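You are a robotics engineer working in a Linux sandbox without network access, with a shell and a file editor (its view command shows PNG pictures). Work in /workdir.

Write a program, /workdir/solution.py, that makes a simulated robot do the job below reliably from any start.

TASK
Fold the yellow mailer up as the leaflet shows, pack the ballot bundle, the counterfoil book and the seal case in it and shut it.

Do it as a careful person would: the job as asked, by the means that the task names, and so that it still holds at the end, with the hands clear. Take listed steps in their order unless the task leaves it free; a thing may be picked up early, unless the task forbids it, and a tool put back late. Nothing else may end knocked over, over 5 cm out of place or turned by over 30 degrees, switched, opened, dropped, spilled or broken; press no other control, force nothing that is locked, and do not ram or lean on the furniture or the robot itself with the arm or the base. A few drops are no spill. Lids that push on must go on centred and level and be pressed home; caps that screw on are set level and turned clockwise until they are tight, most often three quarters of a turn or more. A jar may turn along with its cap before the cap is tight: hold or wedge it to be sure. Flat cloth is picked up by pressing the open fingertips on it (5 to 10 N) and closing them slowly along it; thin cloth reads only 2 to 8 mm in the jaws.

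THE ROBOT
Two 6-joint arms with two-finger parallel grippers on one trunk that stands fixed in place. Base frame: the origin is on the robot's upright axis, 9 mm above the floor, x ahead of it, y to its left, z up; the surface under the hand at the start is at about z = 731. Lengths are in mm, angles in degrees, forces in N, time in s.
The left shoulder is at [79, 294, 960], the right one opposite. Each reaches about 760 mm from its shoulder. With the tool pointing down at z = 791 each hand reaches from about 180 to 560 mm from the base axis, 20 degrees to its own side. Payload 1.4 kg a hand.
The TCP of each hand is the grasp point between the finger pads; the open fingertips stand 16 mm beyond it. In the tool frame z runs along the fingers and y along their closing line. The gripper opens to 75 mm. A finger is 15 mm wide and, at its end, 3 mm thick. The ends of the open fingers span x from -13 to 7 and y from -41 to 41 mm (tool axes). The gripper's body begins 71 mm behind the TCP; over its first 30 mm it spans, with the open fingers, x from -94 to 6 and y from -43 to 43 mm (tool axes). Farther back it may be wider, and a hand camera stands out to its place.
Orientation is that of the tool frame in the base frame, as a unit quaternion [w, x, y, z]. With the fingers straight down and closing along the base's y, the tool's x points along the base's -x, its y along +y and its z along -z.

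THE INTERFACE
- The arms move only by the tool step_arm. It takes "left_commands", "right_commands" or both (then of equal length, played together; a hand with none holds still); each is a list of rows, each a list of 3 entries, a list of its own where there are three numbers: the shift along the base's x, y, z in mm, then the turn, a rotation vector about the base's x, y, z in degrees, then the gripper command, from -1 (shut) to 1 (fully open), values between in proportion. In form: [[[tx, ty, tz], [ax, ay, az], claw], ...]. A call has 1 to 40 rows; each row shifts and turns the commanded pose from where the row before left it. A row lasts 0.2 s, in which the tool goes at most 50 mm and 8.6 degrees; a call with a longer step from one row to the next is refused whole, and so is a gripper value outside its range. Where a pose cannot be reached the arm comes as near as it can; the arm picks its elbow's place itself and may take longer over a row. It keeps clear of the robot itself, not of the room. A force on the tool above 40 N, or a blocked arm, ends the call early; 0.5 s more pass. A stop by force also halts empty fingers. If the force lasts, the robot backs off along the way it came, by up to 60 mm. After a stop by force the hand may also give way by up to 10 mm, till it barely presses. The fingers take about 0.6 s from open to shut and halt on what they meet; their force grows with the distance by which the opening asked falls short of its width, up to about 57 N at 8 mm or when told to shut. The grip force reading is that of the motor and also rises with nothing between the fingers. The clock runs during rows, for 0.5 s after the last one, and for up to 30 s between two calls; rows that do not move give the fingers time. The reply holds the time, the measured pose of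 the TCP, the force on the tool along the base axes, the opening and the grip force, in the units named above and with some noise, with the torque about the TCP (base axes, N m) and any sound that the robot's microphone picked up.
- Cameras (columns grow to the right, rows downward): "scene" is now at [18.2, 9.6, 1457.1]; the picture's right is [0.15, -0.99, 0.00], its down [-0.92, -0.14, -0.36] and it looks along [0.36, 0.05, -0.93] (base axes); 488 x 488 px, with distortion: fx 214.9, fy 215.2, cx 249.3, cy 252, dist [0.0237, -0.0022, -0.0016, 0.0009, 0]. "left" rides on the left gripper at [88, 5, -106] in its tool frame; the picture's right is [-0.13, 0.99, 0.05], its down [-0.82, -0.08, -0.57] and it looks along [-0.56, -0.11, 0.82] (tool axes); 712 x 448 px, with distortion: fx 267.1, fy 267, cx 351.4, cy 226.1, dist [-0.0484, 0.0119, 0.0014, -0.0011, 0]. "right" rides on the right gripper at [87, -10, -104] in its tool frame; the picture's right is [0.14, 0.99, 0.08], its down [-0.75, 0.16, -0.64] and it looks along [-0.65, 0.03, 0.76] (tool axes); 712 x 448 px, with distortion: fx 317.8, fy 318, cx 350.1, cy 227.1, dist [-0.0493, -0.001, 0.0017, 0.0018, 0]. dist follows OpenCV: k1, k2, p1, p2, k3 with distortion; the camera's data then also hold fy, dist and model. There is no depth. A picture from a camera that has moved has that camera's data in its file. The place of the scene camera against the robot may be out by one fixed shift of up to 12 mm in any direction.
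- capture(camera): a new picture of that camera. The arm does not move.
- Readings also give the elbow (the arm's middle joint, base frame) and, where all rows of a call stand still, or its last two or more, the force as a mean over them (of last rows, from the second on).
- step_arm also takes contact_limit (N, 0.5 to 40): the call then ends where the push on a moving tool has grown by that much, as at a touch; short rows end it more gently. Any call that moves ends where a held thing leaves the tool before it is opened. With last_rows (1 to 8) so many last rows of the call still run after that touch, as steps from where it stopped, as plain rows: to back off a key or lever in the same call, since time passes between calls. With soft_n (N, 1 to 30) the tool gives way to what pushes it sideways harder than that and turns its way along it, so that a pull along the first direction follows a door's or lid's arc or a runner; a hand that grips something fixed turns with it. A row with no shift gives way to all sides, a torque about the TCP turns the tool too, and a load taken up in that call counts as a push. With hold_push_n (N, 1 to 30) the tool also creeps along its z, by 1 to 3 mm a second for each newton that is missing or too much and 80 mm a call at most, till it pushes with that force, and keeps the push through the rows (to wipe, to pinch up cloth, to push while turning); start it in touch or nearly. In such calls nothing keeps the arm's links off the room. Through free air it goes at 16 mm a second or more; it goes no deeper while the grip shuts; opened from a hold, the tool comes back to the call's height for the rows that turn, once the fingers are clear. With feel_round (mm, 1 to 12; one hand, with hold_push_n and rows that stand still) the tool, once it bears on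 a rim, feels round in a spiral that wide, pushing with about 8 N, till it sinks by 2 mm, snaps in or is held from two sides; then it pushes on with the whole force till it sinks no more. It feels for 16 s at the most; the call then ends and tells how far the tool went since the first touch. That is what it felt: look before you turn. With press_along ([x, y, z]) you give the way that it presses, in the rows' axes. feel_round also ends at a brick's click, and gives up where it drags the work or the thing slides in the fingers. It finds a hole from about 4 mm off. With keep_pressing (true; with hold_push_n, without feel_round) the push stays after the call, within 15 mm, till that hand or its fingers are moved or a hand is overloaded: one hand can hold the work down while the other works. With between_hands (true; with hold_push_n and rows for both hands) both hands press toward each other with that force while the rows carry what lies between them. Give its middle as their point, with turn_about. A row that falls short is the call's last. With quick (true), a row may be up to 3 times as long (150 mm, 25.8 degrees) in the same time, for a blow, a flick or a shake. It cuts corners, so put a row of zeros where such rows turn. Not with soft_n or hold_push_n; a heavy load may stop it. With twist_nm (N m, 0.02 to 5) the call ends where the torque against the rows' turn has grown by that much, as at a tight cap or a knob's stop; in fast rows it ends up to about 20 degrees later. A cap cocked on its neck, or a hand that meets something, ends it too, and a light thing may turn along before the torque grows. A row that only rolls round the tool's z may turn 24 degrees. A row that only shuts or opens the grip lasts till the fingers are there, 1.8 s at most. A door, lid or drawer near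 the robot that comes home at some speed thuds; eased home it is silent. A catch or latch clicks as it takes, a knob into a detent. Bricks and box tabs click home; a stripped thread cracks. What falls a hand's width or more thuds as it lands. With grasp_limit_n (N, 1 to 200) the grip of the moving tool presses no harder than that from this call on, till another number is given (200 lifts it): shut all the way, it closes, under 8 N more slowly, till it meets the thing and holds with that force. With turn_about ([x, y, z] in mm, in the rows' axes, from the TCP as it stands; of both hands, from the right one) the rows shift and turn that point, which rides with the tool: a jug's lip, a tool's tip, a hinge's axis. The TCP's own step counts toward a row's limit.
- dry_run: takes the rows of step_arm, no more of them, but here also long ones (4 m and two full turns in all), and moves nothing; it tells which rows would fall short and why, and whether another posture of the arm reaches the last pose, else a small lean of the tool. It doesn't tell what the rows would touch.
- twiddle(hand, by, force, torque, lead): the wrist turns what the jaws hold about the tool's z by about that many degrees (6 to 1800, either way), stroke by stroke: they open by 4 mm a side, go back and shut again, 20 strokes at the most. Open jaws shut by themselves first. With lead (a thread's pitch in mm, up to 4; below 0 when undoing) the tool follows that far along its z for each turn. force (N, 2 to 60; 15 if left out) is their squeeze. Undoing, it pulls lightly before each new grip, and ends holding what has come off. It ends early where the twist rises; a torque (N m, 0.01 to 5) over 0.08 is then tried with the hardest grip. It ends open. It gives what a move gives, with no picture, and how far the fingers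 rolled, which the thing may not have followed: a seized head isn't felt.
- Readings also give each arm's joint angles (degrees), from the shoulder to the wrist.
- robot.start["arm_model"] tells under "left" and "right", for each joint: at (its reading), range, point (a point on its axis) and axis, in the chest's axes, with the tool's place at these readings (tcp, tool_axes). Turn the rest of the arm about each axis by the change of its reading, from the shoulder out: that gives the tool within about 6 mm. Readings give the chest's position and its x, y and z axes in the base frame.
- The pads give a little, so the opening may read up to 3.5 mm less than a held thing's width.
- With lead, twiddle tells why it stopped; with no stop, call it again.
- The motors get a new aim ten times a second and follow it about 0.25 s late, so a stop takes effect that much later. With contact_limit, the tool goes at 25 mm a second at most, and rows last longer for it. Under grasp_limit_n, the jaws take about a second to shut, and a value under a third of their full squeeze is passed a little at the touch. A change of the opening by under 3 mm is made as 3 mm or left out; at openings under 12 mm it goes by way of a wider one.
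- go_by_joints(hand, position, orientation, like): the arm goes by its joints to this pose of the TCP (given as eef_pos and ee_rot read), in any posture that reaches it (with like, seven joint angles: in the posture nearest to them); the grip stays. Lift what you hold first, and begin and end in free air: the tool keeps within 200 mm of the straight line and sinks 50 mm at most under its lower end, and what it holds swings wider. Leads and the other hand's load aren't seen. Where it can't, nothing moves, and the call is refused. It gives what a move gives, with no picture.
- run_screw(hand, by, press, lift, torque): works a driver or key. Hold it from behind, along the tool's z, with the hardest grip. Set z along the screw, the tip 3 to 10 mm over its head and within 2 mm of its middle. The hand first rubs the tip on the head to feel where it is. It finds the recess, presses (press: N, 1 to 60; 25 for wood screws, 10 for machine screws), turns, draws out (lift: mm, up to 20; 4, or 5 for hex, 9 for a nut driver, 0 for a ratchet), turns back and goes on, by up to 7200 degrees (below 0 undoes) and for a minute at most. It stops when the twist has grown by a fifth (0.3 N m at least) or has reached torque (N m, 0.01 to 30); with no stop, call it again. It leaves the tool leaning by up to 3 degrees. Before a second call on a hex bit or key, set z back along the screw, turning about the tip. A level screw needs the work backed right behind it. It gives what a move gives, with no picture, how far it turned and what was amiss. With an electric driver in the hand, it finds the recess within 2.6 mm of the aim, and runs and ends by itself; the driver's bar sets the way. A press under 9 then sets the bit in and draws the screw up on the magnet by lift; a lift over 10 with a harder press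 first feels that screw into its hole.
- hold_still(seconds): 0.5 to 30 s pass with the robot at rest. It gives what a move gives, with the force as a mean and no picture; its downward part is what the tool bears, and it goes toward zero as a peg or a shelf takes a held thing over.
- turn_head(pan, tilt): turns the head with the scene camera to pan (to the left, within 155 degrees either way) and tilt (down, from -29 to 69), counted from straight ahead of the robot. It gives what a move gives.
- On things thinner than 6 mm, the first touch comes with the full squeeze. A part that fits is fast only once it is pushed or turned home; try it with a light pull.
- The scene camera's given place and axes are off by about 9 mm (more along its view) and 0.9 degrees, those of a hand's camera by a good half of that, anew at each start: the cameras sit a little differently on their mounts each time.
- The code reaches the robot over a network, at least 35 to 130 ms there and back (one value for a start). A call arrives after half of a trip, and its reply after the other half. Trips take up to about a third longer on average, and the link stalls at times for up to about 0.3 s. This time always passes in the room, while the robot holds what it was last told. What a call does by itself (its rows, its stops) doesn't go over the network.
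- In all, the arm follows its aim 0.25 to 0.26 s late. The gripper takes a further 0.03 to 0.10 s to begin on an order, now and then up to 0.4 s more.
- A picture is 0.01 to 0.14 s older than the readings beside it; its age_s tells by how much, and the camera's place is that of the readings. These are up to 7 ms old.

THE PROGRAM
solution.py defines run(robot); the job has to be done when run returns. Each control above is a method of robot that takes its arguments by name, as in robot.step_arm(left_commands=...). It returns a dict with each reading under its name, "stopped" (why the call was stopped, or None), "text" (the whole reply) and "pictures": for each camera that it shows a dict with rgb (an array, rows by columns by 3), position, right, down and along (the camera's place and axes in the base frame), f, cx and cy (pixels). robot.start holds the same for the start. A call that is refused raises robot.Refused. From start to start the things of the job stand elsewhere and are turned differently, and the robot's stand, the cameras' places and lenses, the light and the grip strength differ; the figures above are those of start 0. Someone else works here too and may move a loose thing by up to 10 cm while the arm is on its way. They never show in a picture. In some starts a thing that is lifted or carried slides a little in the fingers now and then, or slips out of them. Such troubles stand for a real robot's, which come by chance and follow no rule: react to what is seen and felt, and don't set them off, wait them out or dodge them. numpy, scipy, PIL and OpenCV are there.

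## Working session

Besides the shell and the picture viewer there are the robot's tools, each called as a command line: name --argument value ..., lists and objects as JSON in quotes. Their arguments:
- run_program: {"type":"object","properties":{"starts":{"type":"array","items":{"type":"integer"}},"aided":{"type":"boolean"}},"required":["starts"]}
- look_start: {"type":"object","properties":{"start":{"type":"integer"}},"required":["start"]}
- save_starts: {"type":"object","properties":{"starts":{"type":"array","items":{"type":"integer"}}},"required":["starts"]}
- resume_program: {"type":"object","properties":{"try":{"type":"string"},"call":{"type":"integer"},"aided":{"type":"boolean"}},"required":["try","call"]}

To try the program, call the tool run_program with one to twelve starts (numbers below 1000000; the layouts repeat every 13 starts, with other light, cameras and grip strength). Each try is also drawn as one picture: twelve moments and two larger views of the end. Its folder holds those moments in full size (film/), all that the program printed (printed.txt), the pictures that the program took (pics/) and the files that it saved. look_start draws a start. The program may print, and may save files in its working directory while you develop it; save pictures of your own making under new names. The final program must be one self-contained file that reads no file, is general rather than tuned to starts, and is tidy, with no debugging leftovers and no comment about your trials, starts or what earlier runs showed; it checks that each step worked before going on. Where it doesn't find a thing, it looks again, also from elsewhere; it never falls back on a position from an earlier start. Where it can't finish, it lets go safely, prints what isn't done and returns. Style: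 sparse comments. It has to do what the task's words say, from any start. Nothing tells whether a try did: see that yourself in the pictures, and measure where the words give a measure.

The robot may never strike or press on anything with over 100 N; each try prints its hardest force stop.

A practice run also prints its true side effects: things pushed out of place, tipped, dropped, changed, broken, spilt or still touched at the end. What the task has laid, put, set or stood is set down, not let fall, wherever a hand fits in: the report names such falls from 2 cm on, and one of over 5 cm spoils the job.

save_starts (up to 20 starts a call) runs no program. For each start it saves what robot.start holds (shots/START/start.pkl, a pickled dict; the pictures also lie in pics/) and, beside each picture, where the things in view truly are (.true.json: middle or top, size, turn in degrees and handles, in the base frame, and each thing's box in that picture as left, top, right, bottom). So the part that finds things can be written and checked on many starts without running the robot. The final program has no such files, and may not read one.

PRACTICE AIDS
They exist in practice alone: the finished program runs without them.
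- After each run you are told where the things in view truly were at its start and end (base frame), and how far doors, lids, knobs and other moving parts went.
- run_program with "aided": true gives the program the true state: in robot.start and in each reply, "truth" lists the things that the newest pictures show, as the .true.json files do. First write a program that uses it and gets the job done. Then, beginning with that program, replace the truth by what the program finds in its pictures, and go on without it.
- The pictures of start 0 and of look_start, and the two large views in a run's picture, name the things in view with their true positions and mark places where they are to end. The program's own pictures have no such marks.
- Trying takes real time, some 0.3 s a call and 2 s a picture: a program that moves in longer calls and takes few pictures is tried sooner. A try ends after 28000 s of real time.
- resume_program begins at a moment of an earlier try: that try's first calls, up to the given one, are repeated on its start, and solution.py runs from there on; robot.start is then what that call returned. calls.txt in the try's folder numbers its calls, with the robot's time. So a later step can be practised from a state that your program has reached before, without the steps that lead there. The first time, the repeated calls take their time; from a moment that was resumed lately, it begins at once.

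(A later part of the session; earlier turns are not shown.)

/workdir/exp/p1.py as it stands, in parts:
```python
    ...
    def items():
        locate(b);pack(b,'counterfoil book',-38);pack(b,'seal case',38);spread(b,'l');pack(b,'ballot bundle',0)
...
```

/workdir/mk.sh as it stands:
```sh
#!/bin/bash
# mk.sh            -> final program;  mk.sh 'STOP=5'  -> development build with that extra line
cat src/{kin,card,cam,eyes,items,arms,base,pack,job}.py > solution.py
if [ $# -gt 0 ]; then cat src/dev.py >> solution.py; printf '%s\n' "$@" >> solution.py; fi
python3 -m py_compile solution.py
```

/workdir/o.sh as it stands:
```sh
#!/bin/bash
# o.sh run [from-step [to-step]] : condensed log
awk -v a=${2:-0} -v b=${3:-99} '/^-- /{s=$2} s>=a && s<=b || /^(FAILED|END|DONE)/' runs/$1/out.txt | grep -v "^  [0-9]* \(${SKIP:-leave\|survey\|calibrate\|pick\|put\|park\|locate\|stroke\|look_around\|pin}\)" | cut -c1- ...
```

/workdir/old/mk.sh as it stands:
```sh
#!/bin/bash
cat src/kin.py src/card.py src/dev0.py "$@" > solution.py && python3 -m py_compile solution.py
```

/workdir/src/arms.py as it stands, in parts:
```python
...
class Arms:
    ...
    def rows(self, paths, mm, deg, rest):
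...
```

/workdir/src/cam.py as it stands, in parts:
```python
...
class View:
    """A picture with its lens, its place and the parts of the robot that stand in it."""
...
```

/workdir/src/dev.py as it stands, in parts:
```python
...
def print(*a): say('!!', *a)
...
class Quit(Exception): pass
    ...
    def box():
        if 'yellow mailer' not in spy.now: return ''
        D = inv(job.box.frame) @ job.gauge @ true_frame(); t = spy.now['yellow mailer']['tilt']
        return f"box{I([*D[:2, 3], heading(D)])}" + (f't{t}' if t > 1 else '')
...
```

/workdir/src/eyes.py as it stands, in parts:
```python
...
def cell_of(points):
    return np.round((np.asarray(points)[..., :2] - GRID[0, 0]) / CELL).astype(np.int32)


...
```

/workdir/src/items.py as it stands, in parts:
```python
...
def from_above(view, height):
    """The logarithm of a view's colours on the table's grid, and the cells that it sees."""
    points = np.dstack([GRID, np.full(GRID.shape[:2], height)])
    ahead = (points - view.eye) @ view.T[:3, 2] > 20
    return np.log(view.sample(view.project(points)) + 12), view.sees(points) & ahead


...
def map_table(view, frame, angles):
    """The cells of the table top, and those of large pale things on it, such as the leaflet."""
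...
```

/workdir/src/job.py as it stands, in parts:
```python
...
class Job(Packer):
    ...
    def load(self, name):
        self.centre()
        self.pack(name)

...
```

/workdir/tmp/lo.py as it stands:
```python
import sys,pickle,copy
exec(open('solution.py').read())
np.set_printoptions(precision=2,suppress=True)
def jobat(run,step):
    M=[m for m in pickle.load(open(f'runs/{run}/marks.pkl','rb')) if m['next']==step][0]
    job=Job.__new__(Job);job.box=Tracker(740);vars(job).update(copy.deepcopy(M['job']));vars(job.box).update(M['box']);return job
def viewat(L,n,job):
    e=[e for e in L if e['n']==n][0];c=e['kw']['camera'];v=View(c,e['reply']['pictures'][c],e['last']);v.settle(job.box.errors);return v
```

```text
truly, at the start (base frame, mm): yellow mailer middle [423.0, 74.0, 747.0], turned 138.0 degrees; ballot bundle middle [580.0, 318.0, 753.0], turned 157.0 degrees; yellow mailer inside top [420.0, 71.0, 748.0], turned 138.0 degrees; counterfoil book middle [425.0, -389.0, 753.0], turned -175.0 degrees; seal case middle [436.0, 374.0, 753.0], turned 131.0 degrees; yellow mailer lid middle [285.0, -77.0, 747.0], turned to -0.0 degrees (shut 90.0, open 0.0); yellow mailer right lid wing middle [193.0, 6.0, 747.0], turned to 0.0 degrees (shut 90.0, open 0.0); yellow mailer back wall middle [353.0, -2.0, 747.0], turned to -0.0 degrees (shut 90.0, open 0.0); yellow mailer tuck flap middle [220.0, -150.0, 747.0], turned to -0.0 degrees (shut 90.0, open 0.0); yellow mailer right back ear middle [254.0, 90.0, 747.0], turned to 0.0 degrees (shut 90.0, open 0.0); yellow mailer left lid wing middle [377.0, -161.0, 747.0], turned to 0.0 degrees (shut 90.0, open 0.0); yellow mailer left back ear middle [455.0, -92.0, 747.0], turned to 0.0 degrees (shut 90.0, open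 0.0); yellow mailer right outer wall middle [315.0, 172.0, 747.0], turned to -0.0 degrees (shut 90.0, open 0.0); yellow mailer right wall top middle [286.0, 198.0, 747.0], turned to 0.0 degrees (shut 90.0, open 0.0); yellow mailer left outer wall middle [530.0, -23.0, 747.0], turned to -0.0 degrees (shut 90.0, open 0.0); yellow mailer right inner wall middle [256.0, 225.0, 747.0], turned to 0.0 degrees (shut 90.0, open 0.0)
truly, at the end (base frame, mm): yellow mailer middle [408.0, 4.0, 747.0], turned -86.0 degrees; yellow mailer left wall top middle [401.0, 109.0, 820.0], turned to 90.6 degrees (shut 90.0, open 0.0); yellow mailer left front ear middle [364.0, 107.0, 782.0], turned to 89.6 degrees (shut 90.0, open 0.0); yellow mailer right wall top middle [416.0, -100.0, 820.0], turned to 90.5 degrees (shut 90.0, open 0.0); yellow mailer left outer wall middle [400.0, 113.0, 783.0], turned to 89.6 degrees (shut 90.0, open 0.0); yellow mailer left inner wall middle [401.0, 106.0, 784.0], turned to 88.8 degrees (shut 90.0, open 0.0); yellow mailer left lid wing middle [402.0, 100.0, 790.0], turned to 93.0 degrees (shut 90.0, open 0.0); yellow mailer right outer wall middle [416.0, -104.0, 783.0], turned to 89.6 degrees (shut 90.0, open 0.0); yellow mailer right inner wall middle [416.0, -97.0, 784.0], turned to 89.0 degrees (shut 90.0, open 0.0); yellow mailer right lid wing middle [416.0, -91.0, 790.0], turned to 93.3 degrees (shut 90.0, open 0.0); yellow mailer lid middle [409.0, 4.0, 817.0], turned to 91.0 degrees (shut 90.0, open 0.0); yellow mailer front wall middle [342.0, 0.0, 783.0], turned to 89.3 degrees (shut 90.0, open 0.0); yellow mailer tuck flap middle [345.0, 0.0, 782.0], turned to 88.7 degrees (shut 90.0, open 0.0); leaflet middle [717.0, -437.0, 878.0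], turned -102.0 degrees
truly, parts that move: yellow mailer lid turns from 90 (shut) to 0 (open) degrees: -0 at the start, -16.5 to 91 on the way, 91 at the end; yellow mailer right lid wing turns from 90 (shut) to 0 (open) degrees: 0 at the start, 0 to 170.3 on the way, 93.3 at the end; yellow mailer back wall turns from 90 (shut) to 0 (open) degrees: -0 at the start, -0.8 to 149.4 on the way, 91 at the end; yellow mailer tuck flap turns from 90 (shut) to 0 (open) degrees: -0 at the start, -0.5 to 136.9 on the way, 88.7 at the end; yellow mailer right back ear turns from 90 (shut) to 0 (open) degrees: 0 at the start, -29.2 to 170.2 on the way, 89.6 at the end; yellow mailer left lid wing turns from 90 (shut) to 0 (open) degrees: 0 at the start, 0 to 169.4 on the way, 93 at the end; yellow mailer left back ear turns from 90 (shut) to 0 (open) degrees: 0 at the start, -29.2 to 155.9 on the way, 89.6 at the end; yellow mailer right outer wall turns from 90 (shut) to 0 (open) degrees: -0 at the start, -0 to 90.3 on the way, 89.6 at the end

start 609: the program ran to its end; ended at 1003 s after 538 calls; force stops 0; side effects: none; picture: runs/120_start609/film.png
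truly, at the start (base frame, mm): yellow mailer middle [418.0, 143.0, 744.0], turned -169.0 degrees; ballot bundle middle [547.0, 353.0, 750.0], turned -20.0 degrees; yellow mailer inside top [419.0, 139.0, 745.0], turned -169.0 degrees; counterfoil book middle [367.0, -268.0, 750.0], turned -141.0 degrees; seal case middle [372.0, 339.0, 750.0], turned 107.0 degrees; yellow mailer right back ear middle [305.0, 18.0, 744.0], turned to 0.0 degrees (shut 90.0, open 0.0); yellow mailer front wall middle [398.0, 244.0, 744.0], turned to 0.0 degrees (shut 90.0, open 0.0); yellow mailer right lid wing middle [335.0, -82.0, 744.0], turned to 0.0 degrees (shut 90.0, open 0.0); yellow mailer right front ear middle [266.0, 217.0, 744.0], turned to -0.0 degrees (shut 90.0, open 0.0); yellow mailer right wall top middle [237.0, 108.0, 744.0], turned to 0.0 degrees (shut 90.0, open 0.0); yellow mailer right outer wall middle [276.0, 115.0, 744.0], turned to -0.0 degrees (shut 90.0, open 0.0); yellow mailer right inner wall middle [198.0, 100.0, 744.0], turned to 0.0 degrees (shut 90.0, open 0.0); yellow mailer back wall middle [438.0, 42.0, 744.0], turned to -0.0 degrees (shut 90.0, open 0.0); yellow mailer left front ear middle [531.0, 269.0, 744.0], turned to -0.0 degrees (shut 90.0, open 0.0); yellow mailer lid middle [457.0, -57.0, 744.0], turned to 0.0 degrees (shut 90.0, open 0.0); yellow mailer left outer wall middle [560.0, 171.0, 744.0], turned to 0.0 degrees (shut 90.0, open 0.0)
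truly, at the end (base frame, mm): yellow mailer middle [404.0, -2.0, 744.0], turned -87.0 degrees; yellow mailer left wall top middle [397.0, 103.0, 817.0], turned to 90.0 degrees (shut 90.0, open 0.0); yellow mailer right wall top middle [410.0, -107.0, 817.0], turned to 89.5 degrees (shut 90.0, open 0.0); yellow mailer right front ear middle [373.0, -109.0, 779.0], turned to 89.6 degrees (shut 90.0, open 0.0); yellow mailer left front ear middle [360.0, 101.0, 779.0], turned to 89.6 degrees (shut 90.0, open 0.0); yellow mailer left outer wall middle [397.0, 106.0, 781.0], turned to 89.6 degrees (shut 90.0, open 0.0); yellow mailer right outer wall middle [410.0, -110.0, 781.0], turned to 89.6 degrees (shut 90.0, open 0.0); yellow mailer left inner wall middle [397.0, 99.0, 781.0], turned to 89.4 degrees (shut 90.0, open 0.0); yellow mailer left lid wing middle [398.0, 93.0, 787.0], turned to 93.1 degrees (shut 90.0, open 0.0); yellow mailer right inner wall middle [410.0, -103.0, 781.0], turned to 89.9 degrees (shut 90.0, open 0.0); yellow mailer right lid wing middle [410.0, -98.0, 787.0], turned to 92.4 degrees (shut 90.0, open 0.0); yellow mailer front wall middle [337.0, -6.0, 780.0], turned to 89.3 degrees (shut 90.0, open 0.0); yellow mailer lid middle [404.0, -2.0, 814.0], turned to 91.0 degrees (shut 90.0, open 0.0); yellow mailer tuck flap middle [340.0, -6.0, 779.0], turned to 88.7 degrees (shut 90.0, open 0.0); leaflet middle [717.0, -430.0, 875.0], turned -89.0 degrees
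truly, parts that move: yellow mailer right back ear turns from 90 (shut) to 0 (open) degrees: 0 at the start, -29.3 to 164.3 on the way, 89.6 at the end; yellow mailer front wall turns from 90 (shut) to 0 (open) degrees: 0 at the start, 0 to 159.8 on the way, 89.3 at the end; yellow mailer right lid wing turns from 90 (shut) to 0 (open) degrees: 0 at the start, 0 to 168.7 on the way, 92.4 at the end; yellow mailer right front ear turns from 90 (shut) to 0 (open) degrees: -0 at the start, -72.5 to 172 on the way, 89.6 at the end; yellow mailer right wall top turns from 90 (shut) to 0 (open) degrees: 0 at the start, -0.3 to 95.2 on the way, 89.5 at the end; yellow mailer right outer wall turns from 90 (shut) to 0 (open) degrees: -0 at the start, -0 to 90.3 on the way, 89.6 at the end; yellow mailer right inner wall turns from 90 (shut) to 0 (open) degrees: 0 at the start, 0 to 110.5 on the way, 89.9 at the end; yellow mailer back wall turns from 90 (shut) to 0 (open) degrees: -0 at the start, -0.9 to 149.4 on the way, 91 at the end

start 610: the program ran to its end; ended at 1190 s after 645 calls; force stops 0; side effects: none; picture: runs/120_start610/film.png
truly, at the start (base frame, mm): yellow mailer middle [477.0, 59.0, 742.0], turned -179.0 degrees; ballot bundle middle [525.0, -356.0, 748.0], turned -140.0 degrees; yellow mailer inside top [477.0, 55.0, 743.0], turned -179.0 degrees; counterfoil book middle [527.0, 286.0, 748.0], turned 53.0 degrees; seal case middle [451.0, 454.0, 748.0], turned -140.0 degrees; yellow mailer right back ear middle [343.0, -44.0, 742.0], turned to 0.0 degrees (shut 90.0, open 0.0); yellow mailer right inner wall middle [253.0, 57.0, 742.0], turned to 0.0 degrees (shut 90.0, open 0.0); yellow mailer right wall top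 middle [292.0, 57.0, 742.0], turned to 0.0 degrees (shut 90.0, open 0.0); yellow mailer right lid wing middle [355.0, -147.0, 742.0], turned to 0.0 degrees (shut 90.0, open 0.0); yellow mailer right outer wall middle [332.0, 58.0, 742.0], turned to -0.0 degrees (shut 90.0, open 0.0); yellow mailer right front ear middle [341.0, 160.0, 742.0], turned to -0.0 degrees (shut 90.0, open 0.0); yellow mailer back wall middle [478.0, -44.0, 742.0], turned to -0.0 degrees (shut 90.0, open 0.0); yellow mailer lid middle [479.0, -145.0, 742.0], turned to 0.0 degrees (shut 90.0, open 0.0); yellow mailer front wall middle [476.0, 162.0, 742.0], turned to 0.0 degrees (shut 90.0, open 0.0); yellow mailer tuck flap middle [481.0, -243.0, 742.0], turned to -0.0 degrees (shut 90.0, open 0.0); yellow mailer left back ear middle [613.0, -41.0, 742.0], turned to 0.0 degrees (shut 90.0, open 0.0)
truly, at the end (base frame, mm): yellow mailer middle [404.0, -2.0, 742.0], turned -87.0 degrees; yellow mailer right wall top middle [410.0, -107.0, 815.0], turned to 90.5 degrees (shut 90.0, open 0.0); yellow mailer left wall top middle [397.0, 103.0, 815.0], turned to 89.5 degrees (shut 90.0, open 0.0); yellow mailer right front ear middle [373.0, -109.0, 778.0], turned to 89.6 degrees (shut 90.0, open 0.0); yellow mailer left front ear middle [361.0, 101.0, 778.0], turned to 89.6 degrees (shut 90.0, open 0.0); yellow mailer right outer wall middle [410.0, -110.0, 779.0], turned to 89.6 degrees (shut 90.0, open 0.0); yellow mailer left outer wall middle [397.0, 106.0, 779.0], turned to 89.6 degrees (shut 90.0, open 0.0); yellow mailer right inner wall middle [410.0, -103.0, 779.0], turned to 88.9 degrees (shut 90.0, open 0.0); yellow mailer right lid wing middle [410.0, -97.0, 785.0], turned to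 93.7 degrees (shut 90.0, open 0.0); yellow mailer left inner wall middle [398.0, 99.0, 779.0], turned to 89.9 degrees (shut 90.0, open 0.0); yellow mailer left lid wing middle [399.0, 93.0, 785.0], turned to 93.0 degrees (shut 90.0, open 0.0); yellow mailer front wall middle [337.0, -6.0, 778.0], turned to 89.3 degrees (shut 90.0, open 0.0); yellow mailer lid middle [404.0, -2.0, 813.0], turned to 91.0 degrees (shut 90.0, open 0.0); yellow mailer tuck flap middle [340.0, -6.0, 777.0], turned to 88.7 degrees (shut 90.0, open 0.0)
truly, parts that move: yellow mailer right back ear turns from 90 (shut) to 0 (open) degrees: 0 at the start, -30.2 to 165.1 on the way, 89.6 at the end; yellow mailer right inner wall turns from 90 (shut) to 0 (open) degrees: 0 at the start, 0 to 110.2 on the way, 88.9 at the end; yellow mailer right wall top turns from 90 (shut) to 0 (open) degrees: 0 at the start, -0.3 to 96.3 on the way, 90.5 at the end; yellow mailer right lid wing turns from 90 (shut) to 0 (open) degrees: 0 at the start, -0.9 to 169 on the way, 93.7 at the end; yellow mailer right outer wall turns from 90 (shut) to 0 (open) degrees: -0 at the start, -0 to 90.3 on the way, 89.6 at the end; yellow mailer right front ear turns from 90 (shut) to 0 (open) degrees: -0 at the start, -73.8 to 172 on the way, 89.6 at the end; yellow mailer back wall turns from 90 (shut) to 0 (open) degrees: -0 at the start, -0.8 to 149.7 on the way, 91 at the end; yellow mailer lid turns from 90 (shut) to 0 (open) degrees: 0 at the start, -15.2 to 91 on the way, 91 at the end

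start 611: the program ran to its end; ended at 933 s after 480 calls; force stops 0; side effects: none; picture: runs/120_start611/film.png
truly, at the start (base frame, mm): yellow mailer middle [376.0, -17.0, 739.0], turned -98.0 degrees; ballot bundle middle [529.0, 334.0, 746.0], turned 98.0 degrees; yellow mailer inside top [380.0, -18.0, 741.0], turned -98.0 degrees; counterfoil book middle [549.0, -268.0, 746.0], turned 46.0 degrees; seal case middle [283.0, 393.0, 746.0], turned 85.0 degrees; yellow mailer left inner wall middle [406.0, 205.0, 740.0], turned to 0.0 degrees (shut 90.0, open 0.0); yellow mailer left wall top middle [401.0, 166.0, 740.0], turned to 0.0 degrees (shut 90.0, open 0.0); yellow mailer left front ear middle [294.0, 130.0, 740.0], turned to -0.0 degrees (shut 90.0, open 0.0); yellow mailer left outer wall middle [396.0, 126.0, 740.0], turned to 0.0 degrees (shut 90.0, open 0.0); yellow mailer right front ear middle [258.0, -138.0, 740.0], turned to -0.0 degrees (shut 90.0, open 0.0); yellow mailer front wall middle [275.0, -4.0, 740.0], turned to 0.0 degrees (shut 90.0, open 0.0); yellow mailer right outer wall middle [357.0, -161.0, 739.0], turned to -0.0 degrees (shut 90.0, open 0.0); yellow mailer right wall top middle [352.0, -201.0, 739.0], turned to 0.0 degrees (shut 90.0, open 0.0); yellow mailer left back ear middle [495.0, 103.0, 740.0], turned to 0.0 degrees (shut 90.0, open 0.0); yellow mailer right inner wall middle [347.0, -240.0, 740.0], turned to 0.0 degrees (shut 90.0, open 0.0); yellow mailer right back ear middle [459.0, -165.0, 740.0], turned to -0.0 degrees (shut 90.0, open 0.0)
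truly, at the end (base frame, mm): yellow mailer middle [418.0, -1.0, 739.0], turned -86.0 degrees; yellow mailer left wall top middle [411.0, 104.0, 813.0], turned to 88.7 degrees (shut 90.0, open 0.0); yellow mailer right wall top middle [425.0, -106.0, 813.0], turned to 90.1 degrees (shut 90.0, open 0.0); yellow mailer right front ear middle [388.0, -109.0, 775.0], turned to 89.6 degrees (shut 90.0, open 0.0); yellow mailer left front ear middle [374.0, 101.0, 775.0], turned to 89.6 degrees (shut 90.0, open 0.0); yellow mailer left outer wall middle [411.0, 107.0, 776.0], turned to 89.6 degrees (shut 90.0, open 0.0); yellow mailer right outer wall middle [425.0, -110.0, 776.0], turned to 89.6 degrees (shut 90.0, open 0.0); yellow mailer left inner wall middle [411.0, 100.0, 777.0], turned to 90.7 degrees (shut 90.0, open 0.0); yellow mailer left lid wing middle [412.0, 94.0, 783.0], turned to 93.1 degrees (shut 90.0, open 0.0); yellow mailer right inner wall middle [425.0, -102.0, 777.0], turned to 89.4 degrees (shut 90.0, open 0.0); yellow mailer right lid wing middle [425.0, -97.0, 783.0], turned to 92.8 degrees (shut 90.0, open 0.0); yellow mailer front wall middle [351.0, -6.0, 776.0], turned to 89.3 degrees (shut 90.0, open 0.0); yellow mailer tuck flap middle [354.0, -5.0, 775.0], turned to 88.7 degrees (shut 90.0, open 0.0); yellow mailer lid middle [418.0, -1.0, 810.0], turned to 91.0 degrees (shut 90.0, open 0.0); yellow mailer back wall middle [484.0, 3.0, 776.0], turned to 91.0 degrees (shut 90.0, open 0.0); leaflet middle [750.0, -361.0, 871.0], turned -90.0 degrees
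truly, parts that move: yellow mailer left inner wall turns from 90 (shut) to 0 (open) degrees: 0 at the start, 0 to 112.1 on the way, 90.7 at the end; yellow mailer left wall top turns from 90 (shut) to 0 (open) degrees: 0 at the start, -0.1 to 92.9 on the way, 88.7 at the end; yellow mailer left front ear turns from 90 (shut) to 0 (open) degrees: -0 at the start, -73.6 to 172 on the way, 89.6 at the end; yellow mailer left outer wall turns from 90 (shut) to 0 (open) degrees: 0 at the start, 0 to 90.4 on the way, 89.6 at the end; yellow mailer right front ear turns from 90 (shut) to 0 (open) degrees: -0 at the start, -73.6 to 172 on the way, 89.6 at the end; yellow mailer front wall turns from 90 (shut) to 0 (open) degrees: 0 at the start, 0 to 160.1 on the way, 89.3 at the end; yellow mailer right outer wall turns from 90 (shut) to 0 (open) degrees: -0 at the start, -0 to 90.3 on the way, 89.6 at the end; yellow mailer right wall top turns from 90 (shut) to 0 (open) degrees: 0 at the start, -0.3 to 94.7 on the way, 90.1 at the end
```

```bash
cd /workdir && grep -h '!!\|FAILED' runs/120_start6*/out.txt | sort | uniq -c; ./o.sh 120_start603 0 1 | cut -c1-220 | head -60
```

```text
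      1 !! latch the right wall: the tabs do not click
      1 !! pack the seal case: the seal case is not in the hand
      1 !! put the counterfoil book aside: the counterfoil book is not in the hand
      7 !! put the counterfoil book aside: the counterfoil book is not to be seen
      1 FAILED 1 clear a space could not put the counterfoil book aside
-- 0 find the things
 * 16 spot scene seal case True [336 -480 69] err [2 5 -2] [(0.62, 'scene')]
 * 16 spot scene counterfoil book True [677 255 108] err [1 4 -1] [(0.49, 'scene')]
 * 16 spot scene ballot bundle True [497 240 123] err [1 -5 0] [(0.46, 'scene')]
gauge [-5 -4 1] [  0.1   0.1   0.   -2.6  -0.7   0.   -2.4  -4.    0.1  -0.2  -0.3  -0.2 -12.5   0.6  -0.4] [-0.2  0.2  0.1  3.8  2.2 -1.2  4.2  3.1 -2.4 -0.3  0.5  0.3 1
== 0 call 17 t=28
-- 1 clear a space
 * 17 spot scene counterfoil book True [677 255 108] err [4 -1 -1] [(0.67, 'scene')]
  18 sweep l[354 265 26]e[-3 -1 -3]F[-2 0 1]g0 box[0 0 0] 
  19 sweep l[276 299 86]e[-2 -1 -2]F[1 1 -2]g0 box[0 0 0] 
  20 sweep l[-9 300 124]e[2 -1 2]F[3 1 0]g0 box[0 0 0] 
 * 24 see 0.99 [399 -50 3] box[-1 0 0]
 * 24 spot scene counterfoil book False [677 255 108] err [-42 -59 2] [(0.17, 'scene')]
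 * 28 spot scene counterfoil book False [677 255 108] err [-42 -59 2] [(0.0, 'left'), (0.0, 'right'), (0.18, 'scene')]
 * 32 spot scene counterfoil book False [677 255 108] err [-42 -59 2] [(0.12, 'left'), (0.0, 'right'), (0.18, 'scene')]
 * 36 spot left counterfoil book False [677 255 108] err [-42 -59 2] [(0.18, 'left'), (0.12, 'right'), (0.0, 'scene')]
 * 40 spot scene counterfoil book False [677 255 108] err [-42 -59 2] [(0.0, 'left'), (0.0, 'right'), (0.19, 'scene')]
!! put the counterfoil book aside: the counterfoil book is not to be seen
  41 let_go l[-115 535 228]e[0 0 -2]F[0 -1 0]g75 box[-1 0 0] 
  42 let_go r[-161 424 228]e[1 1 -1]F[0 -1 0]g75 box[-1 0 0] 
  43 let_go l[-114 535 276]e[8 5 1]F[-1 0 0]g75 box[-1 0 0] 
  44 let_go r[-160 426 278]e[0 0 4]F[2 0 0]g75 box[-1 0 0] 
  45 let_go l[-105 571 277]e[1 0 -1]F[-1 -2 -1]g75 box[-1 0 0] 
  46 let_go r[-161 455 281]e[1 1 0]F[-1 -2 -1]g75 box[-1 0 0] 
 * 50 see 0.99 [399 -50 3] box[-1 0 0]
 * 50 spot scene counterfoil book False [677 255 108] err [-42 -59 2] [(0.17, 'scene')]
 * 54 spot scene counterfoil book False [677 255 108] err [-42 -59 2] [(0.0, 'left'), (0.0, 'right'), (0.18, 'scene')]
 * 58 spot left counterfoil book False [677 255 108] err [-42 -59 2] [(0.12, 'left'), (0.0, 'right'), (-0.01, 'scene')]
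 * 62 spot left counterfoil book False [677 255 108] err [-42 -59 2] [(0.18, 'left'), (0.12, 'right'), (0.0, 'scene')]
 * 66 spot scene counterfoil book False [677 255 108] err [-42 -59 2] [(0.0, 'left'), (0.0, 'right'), (0.19, 'scene')]
!! put the counterfoil book aside: the counterfoil book is not to be seen
  67 let_go l[-113 536 228]e[1 0 -1]F[-1 -1 0]g75 box[-1 0 0] 
  68 let_go r[-160 424 230]e[0 0 0]F[-2 -1 -2]g75 box[-1 0 0] 
  69 let_go l[-113 537 277]e[8 5 2]F[0 -1 -1]g75 box[-1 0 0] 
  70 let_go r[-159 424 279]e[0 0 3]F[-1 0 -1]g75 box[-1 0 0] 
  71 let_go l[-103 572 279]e[3 1 -1]F[0 -1 -2]g75 box[-1 0 0] 
  72 let_go r[-161 454 282]e[1 0 0]F[-1 -1 -2]g75 box[-1 0 0] 
 * 76 see 0.98 [399 -50 3] box[-1 0 0]
 * 76 spot scene counterfoil book False [677 255 108] err [-42 -59 2] [(0.17, 'scene')]
 * 80 spot scene counterfoil book False [677 255 108] err [-42 -59 2] [(0.0, 'left'), (0.0, 'right'), (0.19, 'scene')]
 * 84 spot left counterfoil book False [677 255 108] err [-42 -59 2] [(0.12, 'left'), (0.0, 'right'), (-0.01, 'scene')]
 * 88 spot left counterfoil book False [677 255 108] err [-42 -59 2] [(0.18, 'left'), (0.12, 'right'), (0.0, 'scene')]
 * 92 spot scene counterfoil book False [677 255 108] err [-42 -59 2] [(0.0, 'left'), (0.0, 'right'), (0.19, 'scene')]
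!! put the counterfoil book aside: the counterfoil book is not to be seen
  93 let_go l[-114 536 228]e[0 0 0]F[-1 -1 -1]g75 box[-1 0 0] 
  94 let_go r[-161 422 229]e[0 0 0]F[0 0 -1]g75 box[-1 0 0] 
  95 let_go l[-114 536 278]e[8 5 2]F[0 0 -1]g75 box[-1 0 0] 
  96 let_go r[-161 423 279]e[0 0 3]F[0 0 -1]g75 box[-1 0 0] 
  97 let_go l[-105 571 280]e[2 2 0]F[-2 -2 -2]g75 box[-1 0 0] 
  98 let_go r[-162 452 282]e[1 -1 0]F[-1 -2 -1]g75 box[-1 0 0] 
 * 102 see 0.99 [399 -50 3] box[-1 0 0]
 * 102 spot scene counterfoil book False [677 255 108] err [-42 -59 2] [(0.17, 'scene')]
 * 106 spot scene counterfoil book False [677 255 108] err [-42 -59 2] [(0.0, 'left'), (0.0, 'right'), (0.18, 'scene')]
 * 110 spot scene counterfoil book False [677 255 108] err [-42 -59 2] [(0.12, 'left'), (0.0, 'right'), (0.19, 'scene')]
 * 114 spot left counterfoil book False [677 255 108] err [-42 -59 2] [(0.18, 'left'), (0.11, 'right'), (0.0, 'scene')]
 * 118 spot scene counterfoil book False [677 255 108] err [-42 -59 2] [(0.0, 'left'), (0.0, 'right'), (0.19, 'scene')]
!! put the counterfoil book aside: the counterfoil book is not to be seen
  119 let_go l[-113 537 229]e[0 0 0]F[-1 -1 -1]g75 box[-1 0 0] 
  120 let_go r[-160 424 229]e[1 2 0]F[-1 -1 -1]g75 box[-1 0 0] 
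  121 let_go l[-113 537 279]e[6 5 2]F[1 0 -1]g75 box[-1 0 0] 
```

```bash
cd /workdir && cat src/pack.py; cat src/items.py
```

```text
SHOULDER = {hand: vec(60, 300 * side) for hand, side in SIDE.items()}
PACKING_LEAN = 30


def ease(hand, *aims):
    """How far these aims keep from the joints' ends and from the robot's trunk."""
    margins = []
    for step in aims:
        q, margin = step.joints(hand)
        x, _, z, radius = np.vstack(bulk(q, SIDE[hand], step.grip))[:-14].T
        margins += [margin, np.min(np.hypot(np.maximum(x - 152, 0), np.maximum(abs(z - 825) - 25, 0)) - radius)]
    return min(margins)


def standing(frame, angles):
    """Points on the edges of all that stands up from the table."""
    places = folded(frame, angles)[RIM[:, 0].astype(int)]
    points = dot(places[:, :3, :3], RIM[:, None, 1:4]) + places[:, :3, 3]
    return points[points[:, 2] > frame[2, 3] + 8]


def room(hand, step, points):
    balls = np.vstack(bulk(step.joints(hand)[0], SIDE[hand], step.grip))[:-14]
    return np.min(norm(points[:, None] - balls[:, :3]) - balls[:, 3], initial=100)


def footprint(name, place):
    return apply(place, vec([1, 1, 0], [1, 0, 0], [1, -1, 0], [0, -1, 0], [-1, -1, 0], [-1, 0, 0], [-1, 1, 0],
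                            [0, 1, 0]) * [*ITEMS[name] / 2, 0])


def values_at(cells, points):
    return cells[tuple(np.clip(cell_of(points), 0, np.array(cells.shape) - 1).T)]


def facing(hand, point):
    """A pose at this point that looks away from a hand's shoulder."""
    return pose(point, rz(atan(*(point[:2] - SHOULDER[hand])[::-1])))


def grasp_at(place, lean, grip=75):
    """A grasp at an item's middle or, with the hand stretched far out, at its nearer end."""
    return aim([-3 - 4.5 * max(lean - 42, 0), 0, 5], 0, lean, 0, grip).within(place)


def best_grasp(place, obstacles, leans=(PACKING_LEAN,), grip=75):
    """Hand, item pose as that hand takes it, and lean of a grasp across an item's width."""
    for lean in leans:
        for hand in sorted(SIDE, key=lambda h: -SIDE[h] * place[1, 3])[:2 if abs(place[1, 3]) < 110 else 1]:
            options = []
            for turned in (place, place @ pose(R=rz(180))):
                path = [grasp_at(turned, lean, grip).but([0, 0, z]) for z in (0, 50, 100)]
                options.append((min(ease(hand, *path), *(room(hand, step, obstacles) + 5 for step in path)), turned))
            margin, turned = max(options, key=lambda option: option[0])
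            if margin > 7:
                return hand, turned, lean
    return None


class Packer(Worker):
    """Handles the three items."""

    def __init__(self, robot):
        super().__init__(robot)
        self.items, self.laid, self.packed, self.gap_made = {}, set(), {}, False
        self.top = self.leaflet = self.swept = self.elbowroom = self.carried = None

    @property
    def table(self):
        return self.box.frame[2, 3] - 1.5

    def obstacles(self):
        return standing(self.box.frame, self.box.fold)

    def others(self, name):
        """The cells under the other items on the table."""
        return cover([footprint(other, self.items[other]) for other in self.items.keys() - {name, *self.packed}])

    def sighting(self, view, name, within):
        """The best match for an item in one view, up to some distance from where it was last, and its clarity."""
        off = norm(GRID - self.items[name][:2, 3]) if name in self.items else np.full(self.top.shape, 100)
        bare = ~shadow(self.box.frame, self.box.fold)
        where = (off < within) & (distance(self.top) < 14)
        where &= (distance(self.leaflet) > 20) & (distance(self.others(name)) > 8)
        if view.camera in SIDE and self.box.fast and self.in_box(name) is None:
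            where &= bare
        favour = 0.16 * (off < 15) - 0.16 * (distance(~self.top) < 6)
        for v in self.packed.values():
            favour -= 0.3 * (norm(GRID - apply(self.box.frame, [3, v, 0])[:2]) < 25)
        place, clarity = find_item(view, name, self.table, where, bare, favour)
        hidden = 1 if place is None else 1 - view.sees(footprint(name, place) + [0, 0, 16]).mean()
        return place, 0 if hidden > 0.4 else clarity - 1.5 * hidden * (view.camera == "scene")

    def spot(self, views, name, least, within=2000):
        place, clarity = max((self.sighting(view, name, within) for view in views), key=lambda found: found[1])
        if clarity > least:
            self.items[name] = place
        return clarity > least

    def locate(self, name):
        if self.spot([self.scene], name, 0.42, 160):
            return
        for outlook, least in ((ASIDE, 0.32), (aim([380, 330, 960], 0, 15), 0.32),
                               (aim([330, 170, 960], 0, 10, 60), 0.32), (ASIDE, 0.22)):
            self.go(BOTH, outlook, frame=ROOM, rest=1)
            if self.spot(self.capture(*CAMERAS), name, least):
                return self.go(BOTH, HOME)
        raise Trouble(f"the {name} is not to be seen")

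    def travel(self, hand, *aims, **options):
        """Takes a hand to the first aim by way of a point beside the mailer, and on through the others."""
        start = self.arms.aim[hand]
        a, b = ((step.tip - self.box.frame[:3, 3] - [50, 0, 0]) * [1, SIDE[hand], 1] for step in (start, aims[0]))
        if a[0] * b[0] < 0 and self.box.fold["back"] > 45:
            share = a[0] / (a[0] - b[0])
            outward = max(300 - a[1] - share * (b[1] - a[1]), 0) * SIDE[hand]
            aims = start.toward(aims[0], share).but([0, outward, 0]), *aims
        self.arms.move({hand: aims}, **options)

    def sweep(self, name):
        """Pushes an item that cannot be grasped toward easy reach, or as nearly that way as a finger can."""
        place, obstacles = self.items[name], self.obstacles()
        hand = "left" if place[1, 3] > 0 else "right"
        toward = unit(vec(430, 350 * SIDE[hand], place[2, 3]) - place[:3, 3])
        attitudes = [(tilt, lean) for lean in (20, 35, 5, 46, -10) for tilt in (0, -25 * SIDE[hand])] + [(0, 57, 90)]
        for turn, attitude in product((0, 30, -30, 60, -60, 90, -90), attitudes):
            way = rz(turn) @ toward
            spot = place[:3, 3] - way * (abs(way @ place[:3, :2]) @ ITEMS[name] / 2 + 20)
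            start = aim([0, 0, 7], *attitude).within(facing(hand, spot))
            path = [start.but(along * way + [0, 0, up])
                    for along, up in ((0, 70), (0, 20), (0, 0), (95, 0), (85, 5), (85, 80))]
            if min(ease(hand, *path), *(room(hand, step, obstacles) for step in path)) > 5:
                self.travel(hand, *path[:2])
                self.arms.move({hand: path[2:]}, mm=10)
                return self.travel(hand, HOME.of(hand))
        raise Trouble(f"the {name} is out of reach")

    def pick(self, name, hand, place, lean, grip=75):
        """Lifts an item after a last look at it from close by."""
        for _ in range(3):
            grasp = grasp_at(place, lean, grip)
            self.travel(hand, grasp.but([0, 0, 110]), grasp.but([0, 0, 55]), rest=1)
            if not self.spot(self.capture(hand), name, 0.3, 130):
                raise Trouble(f"the {name} is not under the hand")
            seen = max((self.items[name] @ pose(R=rz(a)) for a in (0, 180)), key=lambda T: T[:3, 0] @ place[:3, 0])
            moved, place = inv(place) @ seen, seen
            if norm(moved[:3, 3]) < 25 and abs(heading(moved)) < 12:
                # The hand's camera looks along the item and is no surer of that direction than the head's.
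                place = place @ pose([-moved[0, 3] / 2, 0, 0])
                break
            if best_grasp(place, self.obstacles(), [lean], grip) is None or ease(hand, grasp_at(place, lean)) < 7:
                raise Trouble(f"the {name} has moved")
        grasp = grasp_at(place, lean, grip)
        self.arms.move({hand: [grasp.but([0, 0, 30])]}, mm=12, rest=1)
        grasp = grasp.but((grasp.tip - self.arms.at(hand)[:3, 3]) * [0.7, 0.7, 0])
        self.arms.move({hand: [grasp.but([0, 0, 20]), grasp]}, mm=8)
        self.arms.move({hand: [grasp.but(grip=0)]}, rest=5, grasp_limit_n=18)
        self.check_held(name, hand)
        self.carried = name, hand, place, lean
        self.arms.move({hand: [grasp.but([0, 0, 100], 0)]}, mm=20)
        self.check_held(name, hand)

    def check_held(self, name, hand):
        if abs(self.arms.opening(hand) - ITEMS[name][1]) > 4:
            raise Trouble(f"the {name} is not in the hand")

    def put(self, name, hand, place, lean):
        grasp, free = grasp_at(place, lean, 0), ITEMS[name][1] + 4
        self.arms.move({hand: [grasp.but([0, 0, 35])]}, mm=20, rest=1)
        self.check_held(name, hand)
        grasp = grasp.but((grasp.tip - self.arms.at(hand)[:3, 3]) * [0.7, 0.7, 0])
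        self.arms.move({hand: [grasp.but([0, 0, -1])]}, mm=8, rest=1)
        self.arms.move({hand: [grasp.but([0, 0, -1], free)]}, rest=3)
        self.arms.move({hand: [grasp.but([0, 0, z], free) for z in (8, 16, 25, 100)]})
        self.items[name], self.carried = place, None

    def let_go(self):
        """An item that is still in the hand is first put back."""
        if self.carried:
            (name, hand, place, lean), self.carried = self.carried, None
            with suppress(Trouble, self.robot.Refused):
                self.check_held(name, hand)
                now, above = self.arms.aim[hand], grasp_at(place, lean, 0).but([0, 0, 100])
                self.arms.move({hand: [now.but([0, 0, above.tip[2] - now.tip[2]], 0)]}, mm=20)
                self.travel(hand, above, mm=20)
                self.put(name, hand, place, lean)
        super().let_go()

    def handy(self, name, grip=75):
        """A grasp for an item, which is pushed to where there is one."""
        for _ in range(4):
            self.locate(name)
            grasp = best_grasp(self.items[name], self.obstacles(), (PACKING_LEAN, 15, 0, 42, -15, 47), grip)
            if grasp:
                return grasp
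            self.sweep(name)
            self.survey()
        raise Trouble(f"the {name} cannot be grasped")

    def parking(self, name, hand, lean, obstacles):
        """A place on the bare table, out of the way of the work, from which an item can be packed."""
        free = (distance(self.others(name)) > 28) & (distance(self.leaflet) > 40) & (distance(~self.top) > 6)
        free &= distance(self.swept | shadow(self.box.frame, self.box.fold)) > 15
        places = [facing(hand, vec(*p, self.table)) for p in GRID[::3, ::3][free[::3, ::3]]]
        places = [place for place in places if values_at(free, footprint(name, place)).all()]
        crowding = distance(distance(self.elbowroom) > 10) + np.maximum(30 - distance(~self.top), 0) / 3

        def cost(place):
            return norm(place[:3, 3] - self.items[name][:3, 3]) + 30 * values_at(crowding, footprint(name, place)).max()

        for place in sorted(places, key=cost):
            paths = [grasp_at(place, a).but([0, 0, z]) for a in (lean, PACKING_LEAN) for z in (0, 100)]
            if all(ease(hand, step) > 12 and room(hand, step, obstacles) > 15 for step in paths):
                return place
        raise Trouble(f"there is no room for the {name}")

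    def park(self, name, obstacles):
        hand, place, lean = self.handy(name)
        goal = self.parking(name, hand, lean, obstacles)
        self.pick(name, hand, place, lean)
        self.travel(hand, grasp_at(goal, lean, 0).but([0, 0, 50]), mm=20)
        self.put(name, hand, goal, lean)
        self.travel(hand, HOME.of(hand))

    def in_box(self, name):
        """An item's pose in the mailer, if it lies there."""
        place = inv(self.box.frame) @ self.items[name]
        return place if abs(place[0, 3]) < 64 and abs(place[1, 3]) < 100 else None

    def is_packed(self, name):
        """An item that fell in or lies askew counts only if it cannot be taken up and laid anew."""
        self.locate(name)
        place = self.in_box(name)
        if place is None:
            return False
        neat = name in self.laid and (abs(footprint(name, place)[:, :2] - [6, 0]) < [60, 90]).all()
        if neat or not best_grasp(self.items[name], self.obstacles(), grip=ITEMS[name][1] + 12):
            self.packed[name] = place[1, 3]
        return name in self.packed

    def pack(self, name):
        """The first two items go to either side, and the last between them."""
        self.laid.discard(name)
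        others, inside = list(self.packed.values()), self.in_box(name) is not None
        hand, place, lean = self.handy(name, ITEMS[name][1] + 12 if inside else 75)
        if lean != PACKING_LEAN:
            return self.park(name, self.obstacles())
        middle = -sum(np.sign(v) * ITEMS[other][1] for other, v in self.packed.items()) / 2 * (len(others) > 1)
        v = max((38 * SIDE[hand], -38 * SIDE[hand], middle), key=lambda v: min((abs(v - w) for w in others), default=0))
        if v == middle and not (inside or self.gap_made):
            self.spread(hand, middle)
        self.pick(name, hand, place, lean, ITEMS[name][1] + 12 if inside else 75)
        over = grasp_at(pose([-20, v * SIDE[hand], 105]), lean, 0)
        if not inside:
            self.travel(hand, over.but([0, 250, 0]).of(hand).within(self.box.frame), mm=20, rest=1)
        self.check_held(name, hand)
        before = self.box.frame
        if not self.find(self.capture(OTHER[hand], "scene")) or norm(self.box.frame[:3, 3] - before[:3, 3]) > 30:
            raise Trouble("the mailer has moved")
        self.go(hand, over.but([0, 60, 0]), over.but([15, 0, -5]), mm=20)
        self.check_held(name, hand)
        self.put(name, hand, self.box.frame @ pose([3, v, 1.5]), lean)
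        self.laid.add(name)
        self.go(hand, over, HOME)

    def spread(self, hand, v):
        """Opens the fingers between the first two items to make room for the third."""
        middle = aim([22, v * SIDE[hand], 7], 0, 35)
        self.go(hand, middle.but([-37, 0, 110]), middle.but([0, 0, 50]))
        self.go(hand, middle, mm=8)
        self.go(hand, *[middle.but(grip=grip) for grip in range(16, 52, 5)], rest=1)
        self.gap_made = True
        self.go(hand, middle.but(grip=45), middle.but([0, 0, 50], 45), middle.but([-37, 0, 110]), HOME)


ITEMS = {"ballot bundle": vec(90, 54), "counterfoil book": vec(90, 46), "seal case": vec(75, 48)}


def from_above(view, height):
    """The logarithm of a view's colours on the table's grid, and the cells that it sees."""
    points = np.dstack([GRID, np.full(GRID.shape[:2], height)])
    ahead = (points - view.eye) @ view.T[:3, 2] > 20
    return np.log(view.sample(view.project(points)) + 12), view.sees(points) & ahead


def distance(cells):
    return CELL * ndimage.distance_transform_edt(~cells) if cells.any() else np.full(cells.shape, 1e3)


def hull(cells):
    return cover([cv2.convexHull(GRID[cells].astype(np.float32))[:, 0]] if cells.any() else [])


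def map_table(view, frame, angles):
    """The cells of the table top, and those of large pale things on it, such as the leaflet."""
    colour, seen = from_above(view, frame[2, 3])
    colour, mailer = cv2.GaussianBlur(colour, (0, 0), 1.2), distance(shadow(frame, angles))
    around = seen & (abs(mailer - 40) < 20) & (GRID[..., 0] > frame[0, 3])
    tint = colour - np.median(colour[around], 0)
    even = seen & (norm(np.dstack(np.gradient(colour, axis=(0, 1)))) < 0.04)
    even &= (np.ptp(tint, axis=-1) < 0.16) & (abs(tint.mean(-1) + 0.15) < 0.5)
    patches = ndimage.label(ndimage.binary_opening(ndimage.median_filter(even, 3), iterations=3))[0]
    top = hull(np.isin(patches, patches[around]) & (patches > 0))
    pale = (tint[..., 2] > 0.3) & (tint[..., 1] > 0.2) & (mailer > 10) & (distance(top) < 100)
    patches, count = ndimage.label(pale & (GRID[..., 0] > 450))
    large = [hull(top & (patches == k)) for k in range(1, count + 1) if (top & (patches == k)).sum() > 1000]
    return top, np.any(large + [top & False], 0)


def find_item(view, name, table, where, bare, favour):
    """The pose of the patch that has an item's size and colour, and how clearly it stands out."""
    colour, seen = from_above(view, table + 12)
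    where = where & seen
    if not (where & bare).any():
        return None, 0
    ground = np.median(colour[where & bare], 0)
    window = ndimage.find_objects((distance(where) < 70).astype(int))[0]
    colour, where = colour[window], where[window]
    lettering = np.maximum(abs(colour - cv2.medianBlur(colour, 5))[..., 1] - 0.08, 0)
    red, green, blue = np.moveaxis(cv2.morphologyEx(colour, cv2.MORPH_CLOSE, np.ones((3, 3))) - ground, -1, 0)
    odd = {"ballot bundle": np.maximum(3 * (red - 1.5 * green + 0.5 * blue), blue), "counterfoil book": blue,
           "seal case": np.maximum(2.5 * (red - green), blue - 0.2)}[name]
    odd = np.tanh(np.maximum(odd, -0.15) + 2 * lettering)
    scores = []
    for turn in range(0, 180, 15):
        u, v = np.moveaxis((GRID[:35, :35] - GRID[17, 17]) @ rz(turn)[:2, :2], -1, 0)
        ends, sides = abs(u) - ITEMS[name][0] / 2, abs(v) - ITEMS[name][1] / 2
        out = np.maximum(ends, sides)
        masks = [out < -4] + [(abs(out - 11) < 5) & (edge > 0) & (s * along > 0)
                              for edge, along in ((ends, u), (sides, v)) for s in (1, -1)]
        inside, *beside = [cv2.filter2D(odd, -1, mask / mask.sum()) for mask in masks]
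        red, green, blue = np.moveaxis(cv2.filter2D(colour, -1, (out < -8) / (out < -8).sum()), -1, 0)
        pink, reddish = red - 1.5 * green + 0.5 * blue - 0.14, red - green - 0.46
        fits = {"ballot bundle": np.minimum(pink, -reddish), "counterfoil book": -pink, "seal case": reddish}[name]
        scores.append((inside - (np.max(beside, 0) + np.mean(beside, 0)) / 2) * np.clip(0.6 + fits / 0.1, 0, 1))
    score = (np.max(scores, 0) + favour[window]) * where
    return trace_item(view, ITEMS[name], [*GRID[window].reshape(-1, 2)[score.argmax()], table]), score.max()


def trace_item(view, size, near):
    """The pose near a place at which an item's edges run best along those in the view."""
    patch = np.stack(np.meshgrid(np.arange(-80, 81.0), np.arange(-60, 61.0), 16, indexing="ij"), -1)[:, :, 0]
    best = -1
    for turn in range(0, 180, 3):
        T, score = pose(near, rz(turn)), 0
        eye = apply(inv(T), view.eye)
        picture = cv2.GaussianBlur(view.sample(view.project(apply(T, patch))) ** 0.5, (0, 0), 1.5)
        for axis, window in enumerate([(int(size[1]), 1), (1, int(size[0]))]):
            strength = (1 + axis) * norm(cv2.blur(np.gradient(picture, axis=axis), window)) ** 0.5
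            for s in (1, -1):
                flank = max(s * eye[axis] - size[axis] / 2, 0) * 16 / eye[2]
                score += sum(np.roll(strength, -s * round(size[axis] / 2 + extra), axis) for extra in (0, flank))
        score -= score.max() * (norm(patch[..., :2]) / 42) ** 4
        if score.max() > best:
            best, found = score.max(), T @ pose(patch.reshape(-1, 3)[score.argmax()] * [1, 1, 0])
    return found
```

```bash
cd /workdir && ./mk.sh && cat > tmp/a.py <<'E'
exec(open('tmp/lo.py').read())
run='120_start603';job=jobat(run,1);L=pickle.load(open(f'runs/{run}/log.pkl','rb'))
print(job.items.keys(),[(k,v[:2,3]) for k,v in job.items.items()])
ims=[]
for n in (28,30,34):
    v=viewat(L,n,job);c,seen=from_above(v,job.table+12)
    im=np.clip((np.exp(c)-12)*1.4,0,255).astype(np.uint8);im[~seen]//=2
    for m,col in ((job.top,(0,255,0)),(job.leaflet,(255,0,0))):
        im[m&~ndimage.binary_erosion(m)]=col
    ims.append(cv2.resize(im[40:200,190:330][::-1,::-1],None,fx=3,fy=3,interpolation=cv2.INTER_NEAREST))
    for name,p in (('book',(608,281)),('bundle',(497,240))):
        i,j=cell_of(np.array(p));r,g,b=c[i-2:i+3,j-4:j+5].mean((0,1));print(n,v.camera,name,np.exp([r,g,b])-12,'pink',r-1.5*g+.5*b,'red',r-g)
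cv2.imwrite('tmp/x.png',np.hstack(ims)[...,::-1])
E
python tmp/a.py
```

```text
dict_keys(['seal case', 'counterfoil book', 'ballot bundle']) [('seal case', array([ 335.66, -480.05])), ('counterfoil book', array([676.9 , 255.34])), ('ballot bundle', array([497.38, 239.71]))]
28 scene book [153.91 148.52 124.56] pink -0.047782898 red 0.033036232
28 scene bundle [118.15  87.61  81.18] pink 0.23400998 red 0.26739645
30 left book [145.32 141.09 121.4 ] pink -0.0415318 red 0.02730608
30 left bundle [129.48  97.73  89.7 ] pink 0.21609116 red 0.25410223
34 left book [163.79 159.3  139.15] pink -0.03674364 red 0.025825977
34 left bundle [129.53  97.77  88.61] pink 0.21051574 red 0.25410652
```

View /workdir/tmp/x.png

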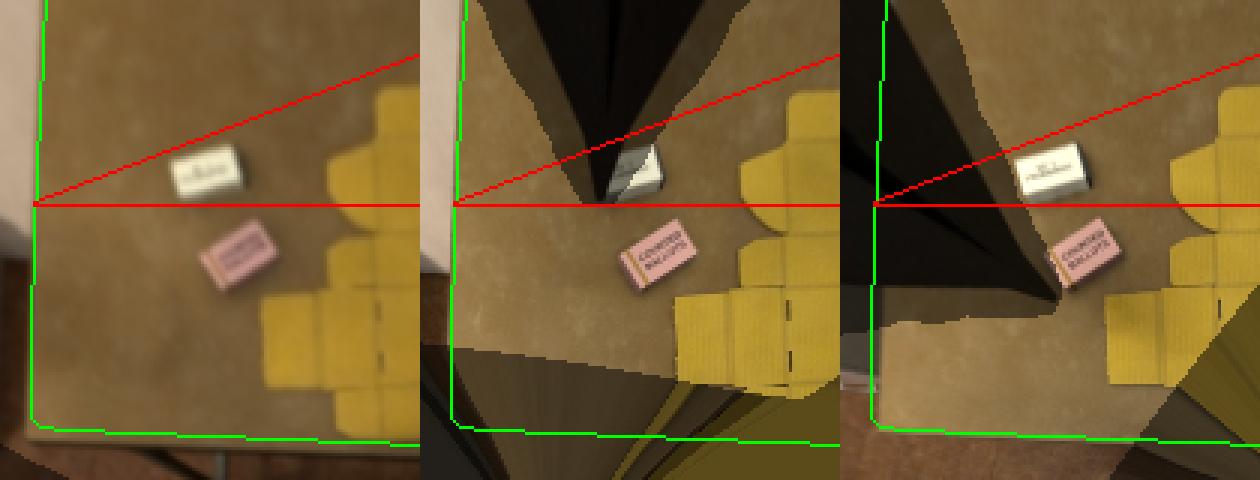

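```bash
cd /workdir && cat > tmp/lf.py <<'E'
exec(open('tmp/lo.py').read())
import glob,os
D={}
for f in sorted(glob.glob('runs/*/marks.pkl'))[::-1]:
    run=f.split('/')[1];s=run.split('start')[1]
    if s in D or int(run[:3])<70: continue
    try:
        job=jobat(run,1);L=pickle.load(open(f'runs/{run}/log.pkl','rb'))
        n=[e['n'] for e in L if e['call']=='capture' and e['kw']['camera']=='scene'][0]
        D[s]=(viewat(L,n,job),job.box.frame,job.box.fold)
    except Exception as e: pass
pickle.dump({k:(vars(v),F,a) for k,(v,F,a) in D.items()},open('tmp/first.pkl','wb'));print(len(D))
E
python tmp/lf.py
cat > tmp/lf2.py <<'E'
exec(open('tmp/lo.py').read())
D=pickle.load(open('tmp/first.pkl','rb'));ims=[];rows={}
for s in sorted(D,key=lambda s:(int(s)%13,int(s))):
    d,F,a=D[s];v=View.__new__(View);vars(v).update(d)
    top,lf=map_table(v,F,a);rows.setdefault(int(s)%13,[]).append(f'{s}:{top.sum()//100}/{lf.sum()//100}')
for k,r in rows.items(): print(k,*r)
E
python tmp/lf2.py
```

```text
86
0 0:423/25 78:432/26 91:427/24 104:429/26 208:423/22 507:432/26 611:432/26
1 1:457/23 27:449/23 79:449/24 92:447/24 105:450/22 508:449/22
2 2:451/26 28:449/26 80:419/26 93:453/27 106:452/26 509:446/25 600:448/21
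3 3:454/26 42:452/26 81:438/26 107:441/23 211:457/26 510:428/20 601:444/25
4 4:436/32 30:430/30 82:426/29 108:409/21 511:429/30 602:425/28
5 5:435/35 44:437/38 83:440/39 96:431/36 109:435/38 603:440/116
6 6:414/26 71:408/27 84:414/27 110:408/27 500:423/28 604:413/28
7 7:437/23 33:431/24 85:432/24 111:428/23 202:425/23 501:428/23 605:429/23
8 8:456/29 73:445/28 86:463/30 112:447/26 502:442/24 606:458/26
9 9:464/27 61:454/26 74:457/26 87:458/27 100:455/27 204:457/27 503:452/26 607:455/27
10 10:440/34 75:452/38 88:456/39 101:451/37 504:450/37 608:458/39
11 11:438/26 76:435/27 89:441/28 102:435/28 505:428/26 609:435/26
12 12:457/38 77:457/38 90:455/38 103:469/41 207:457/38 311:458/39 506:464/40 610:453/38
```

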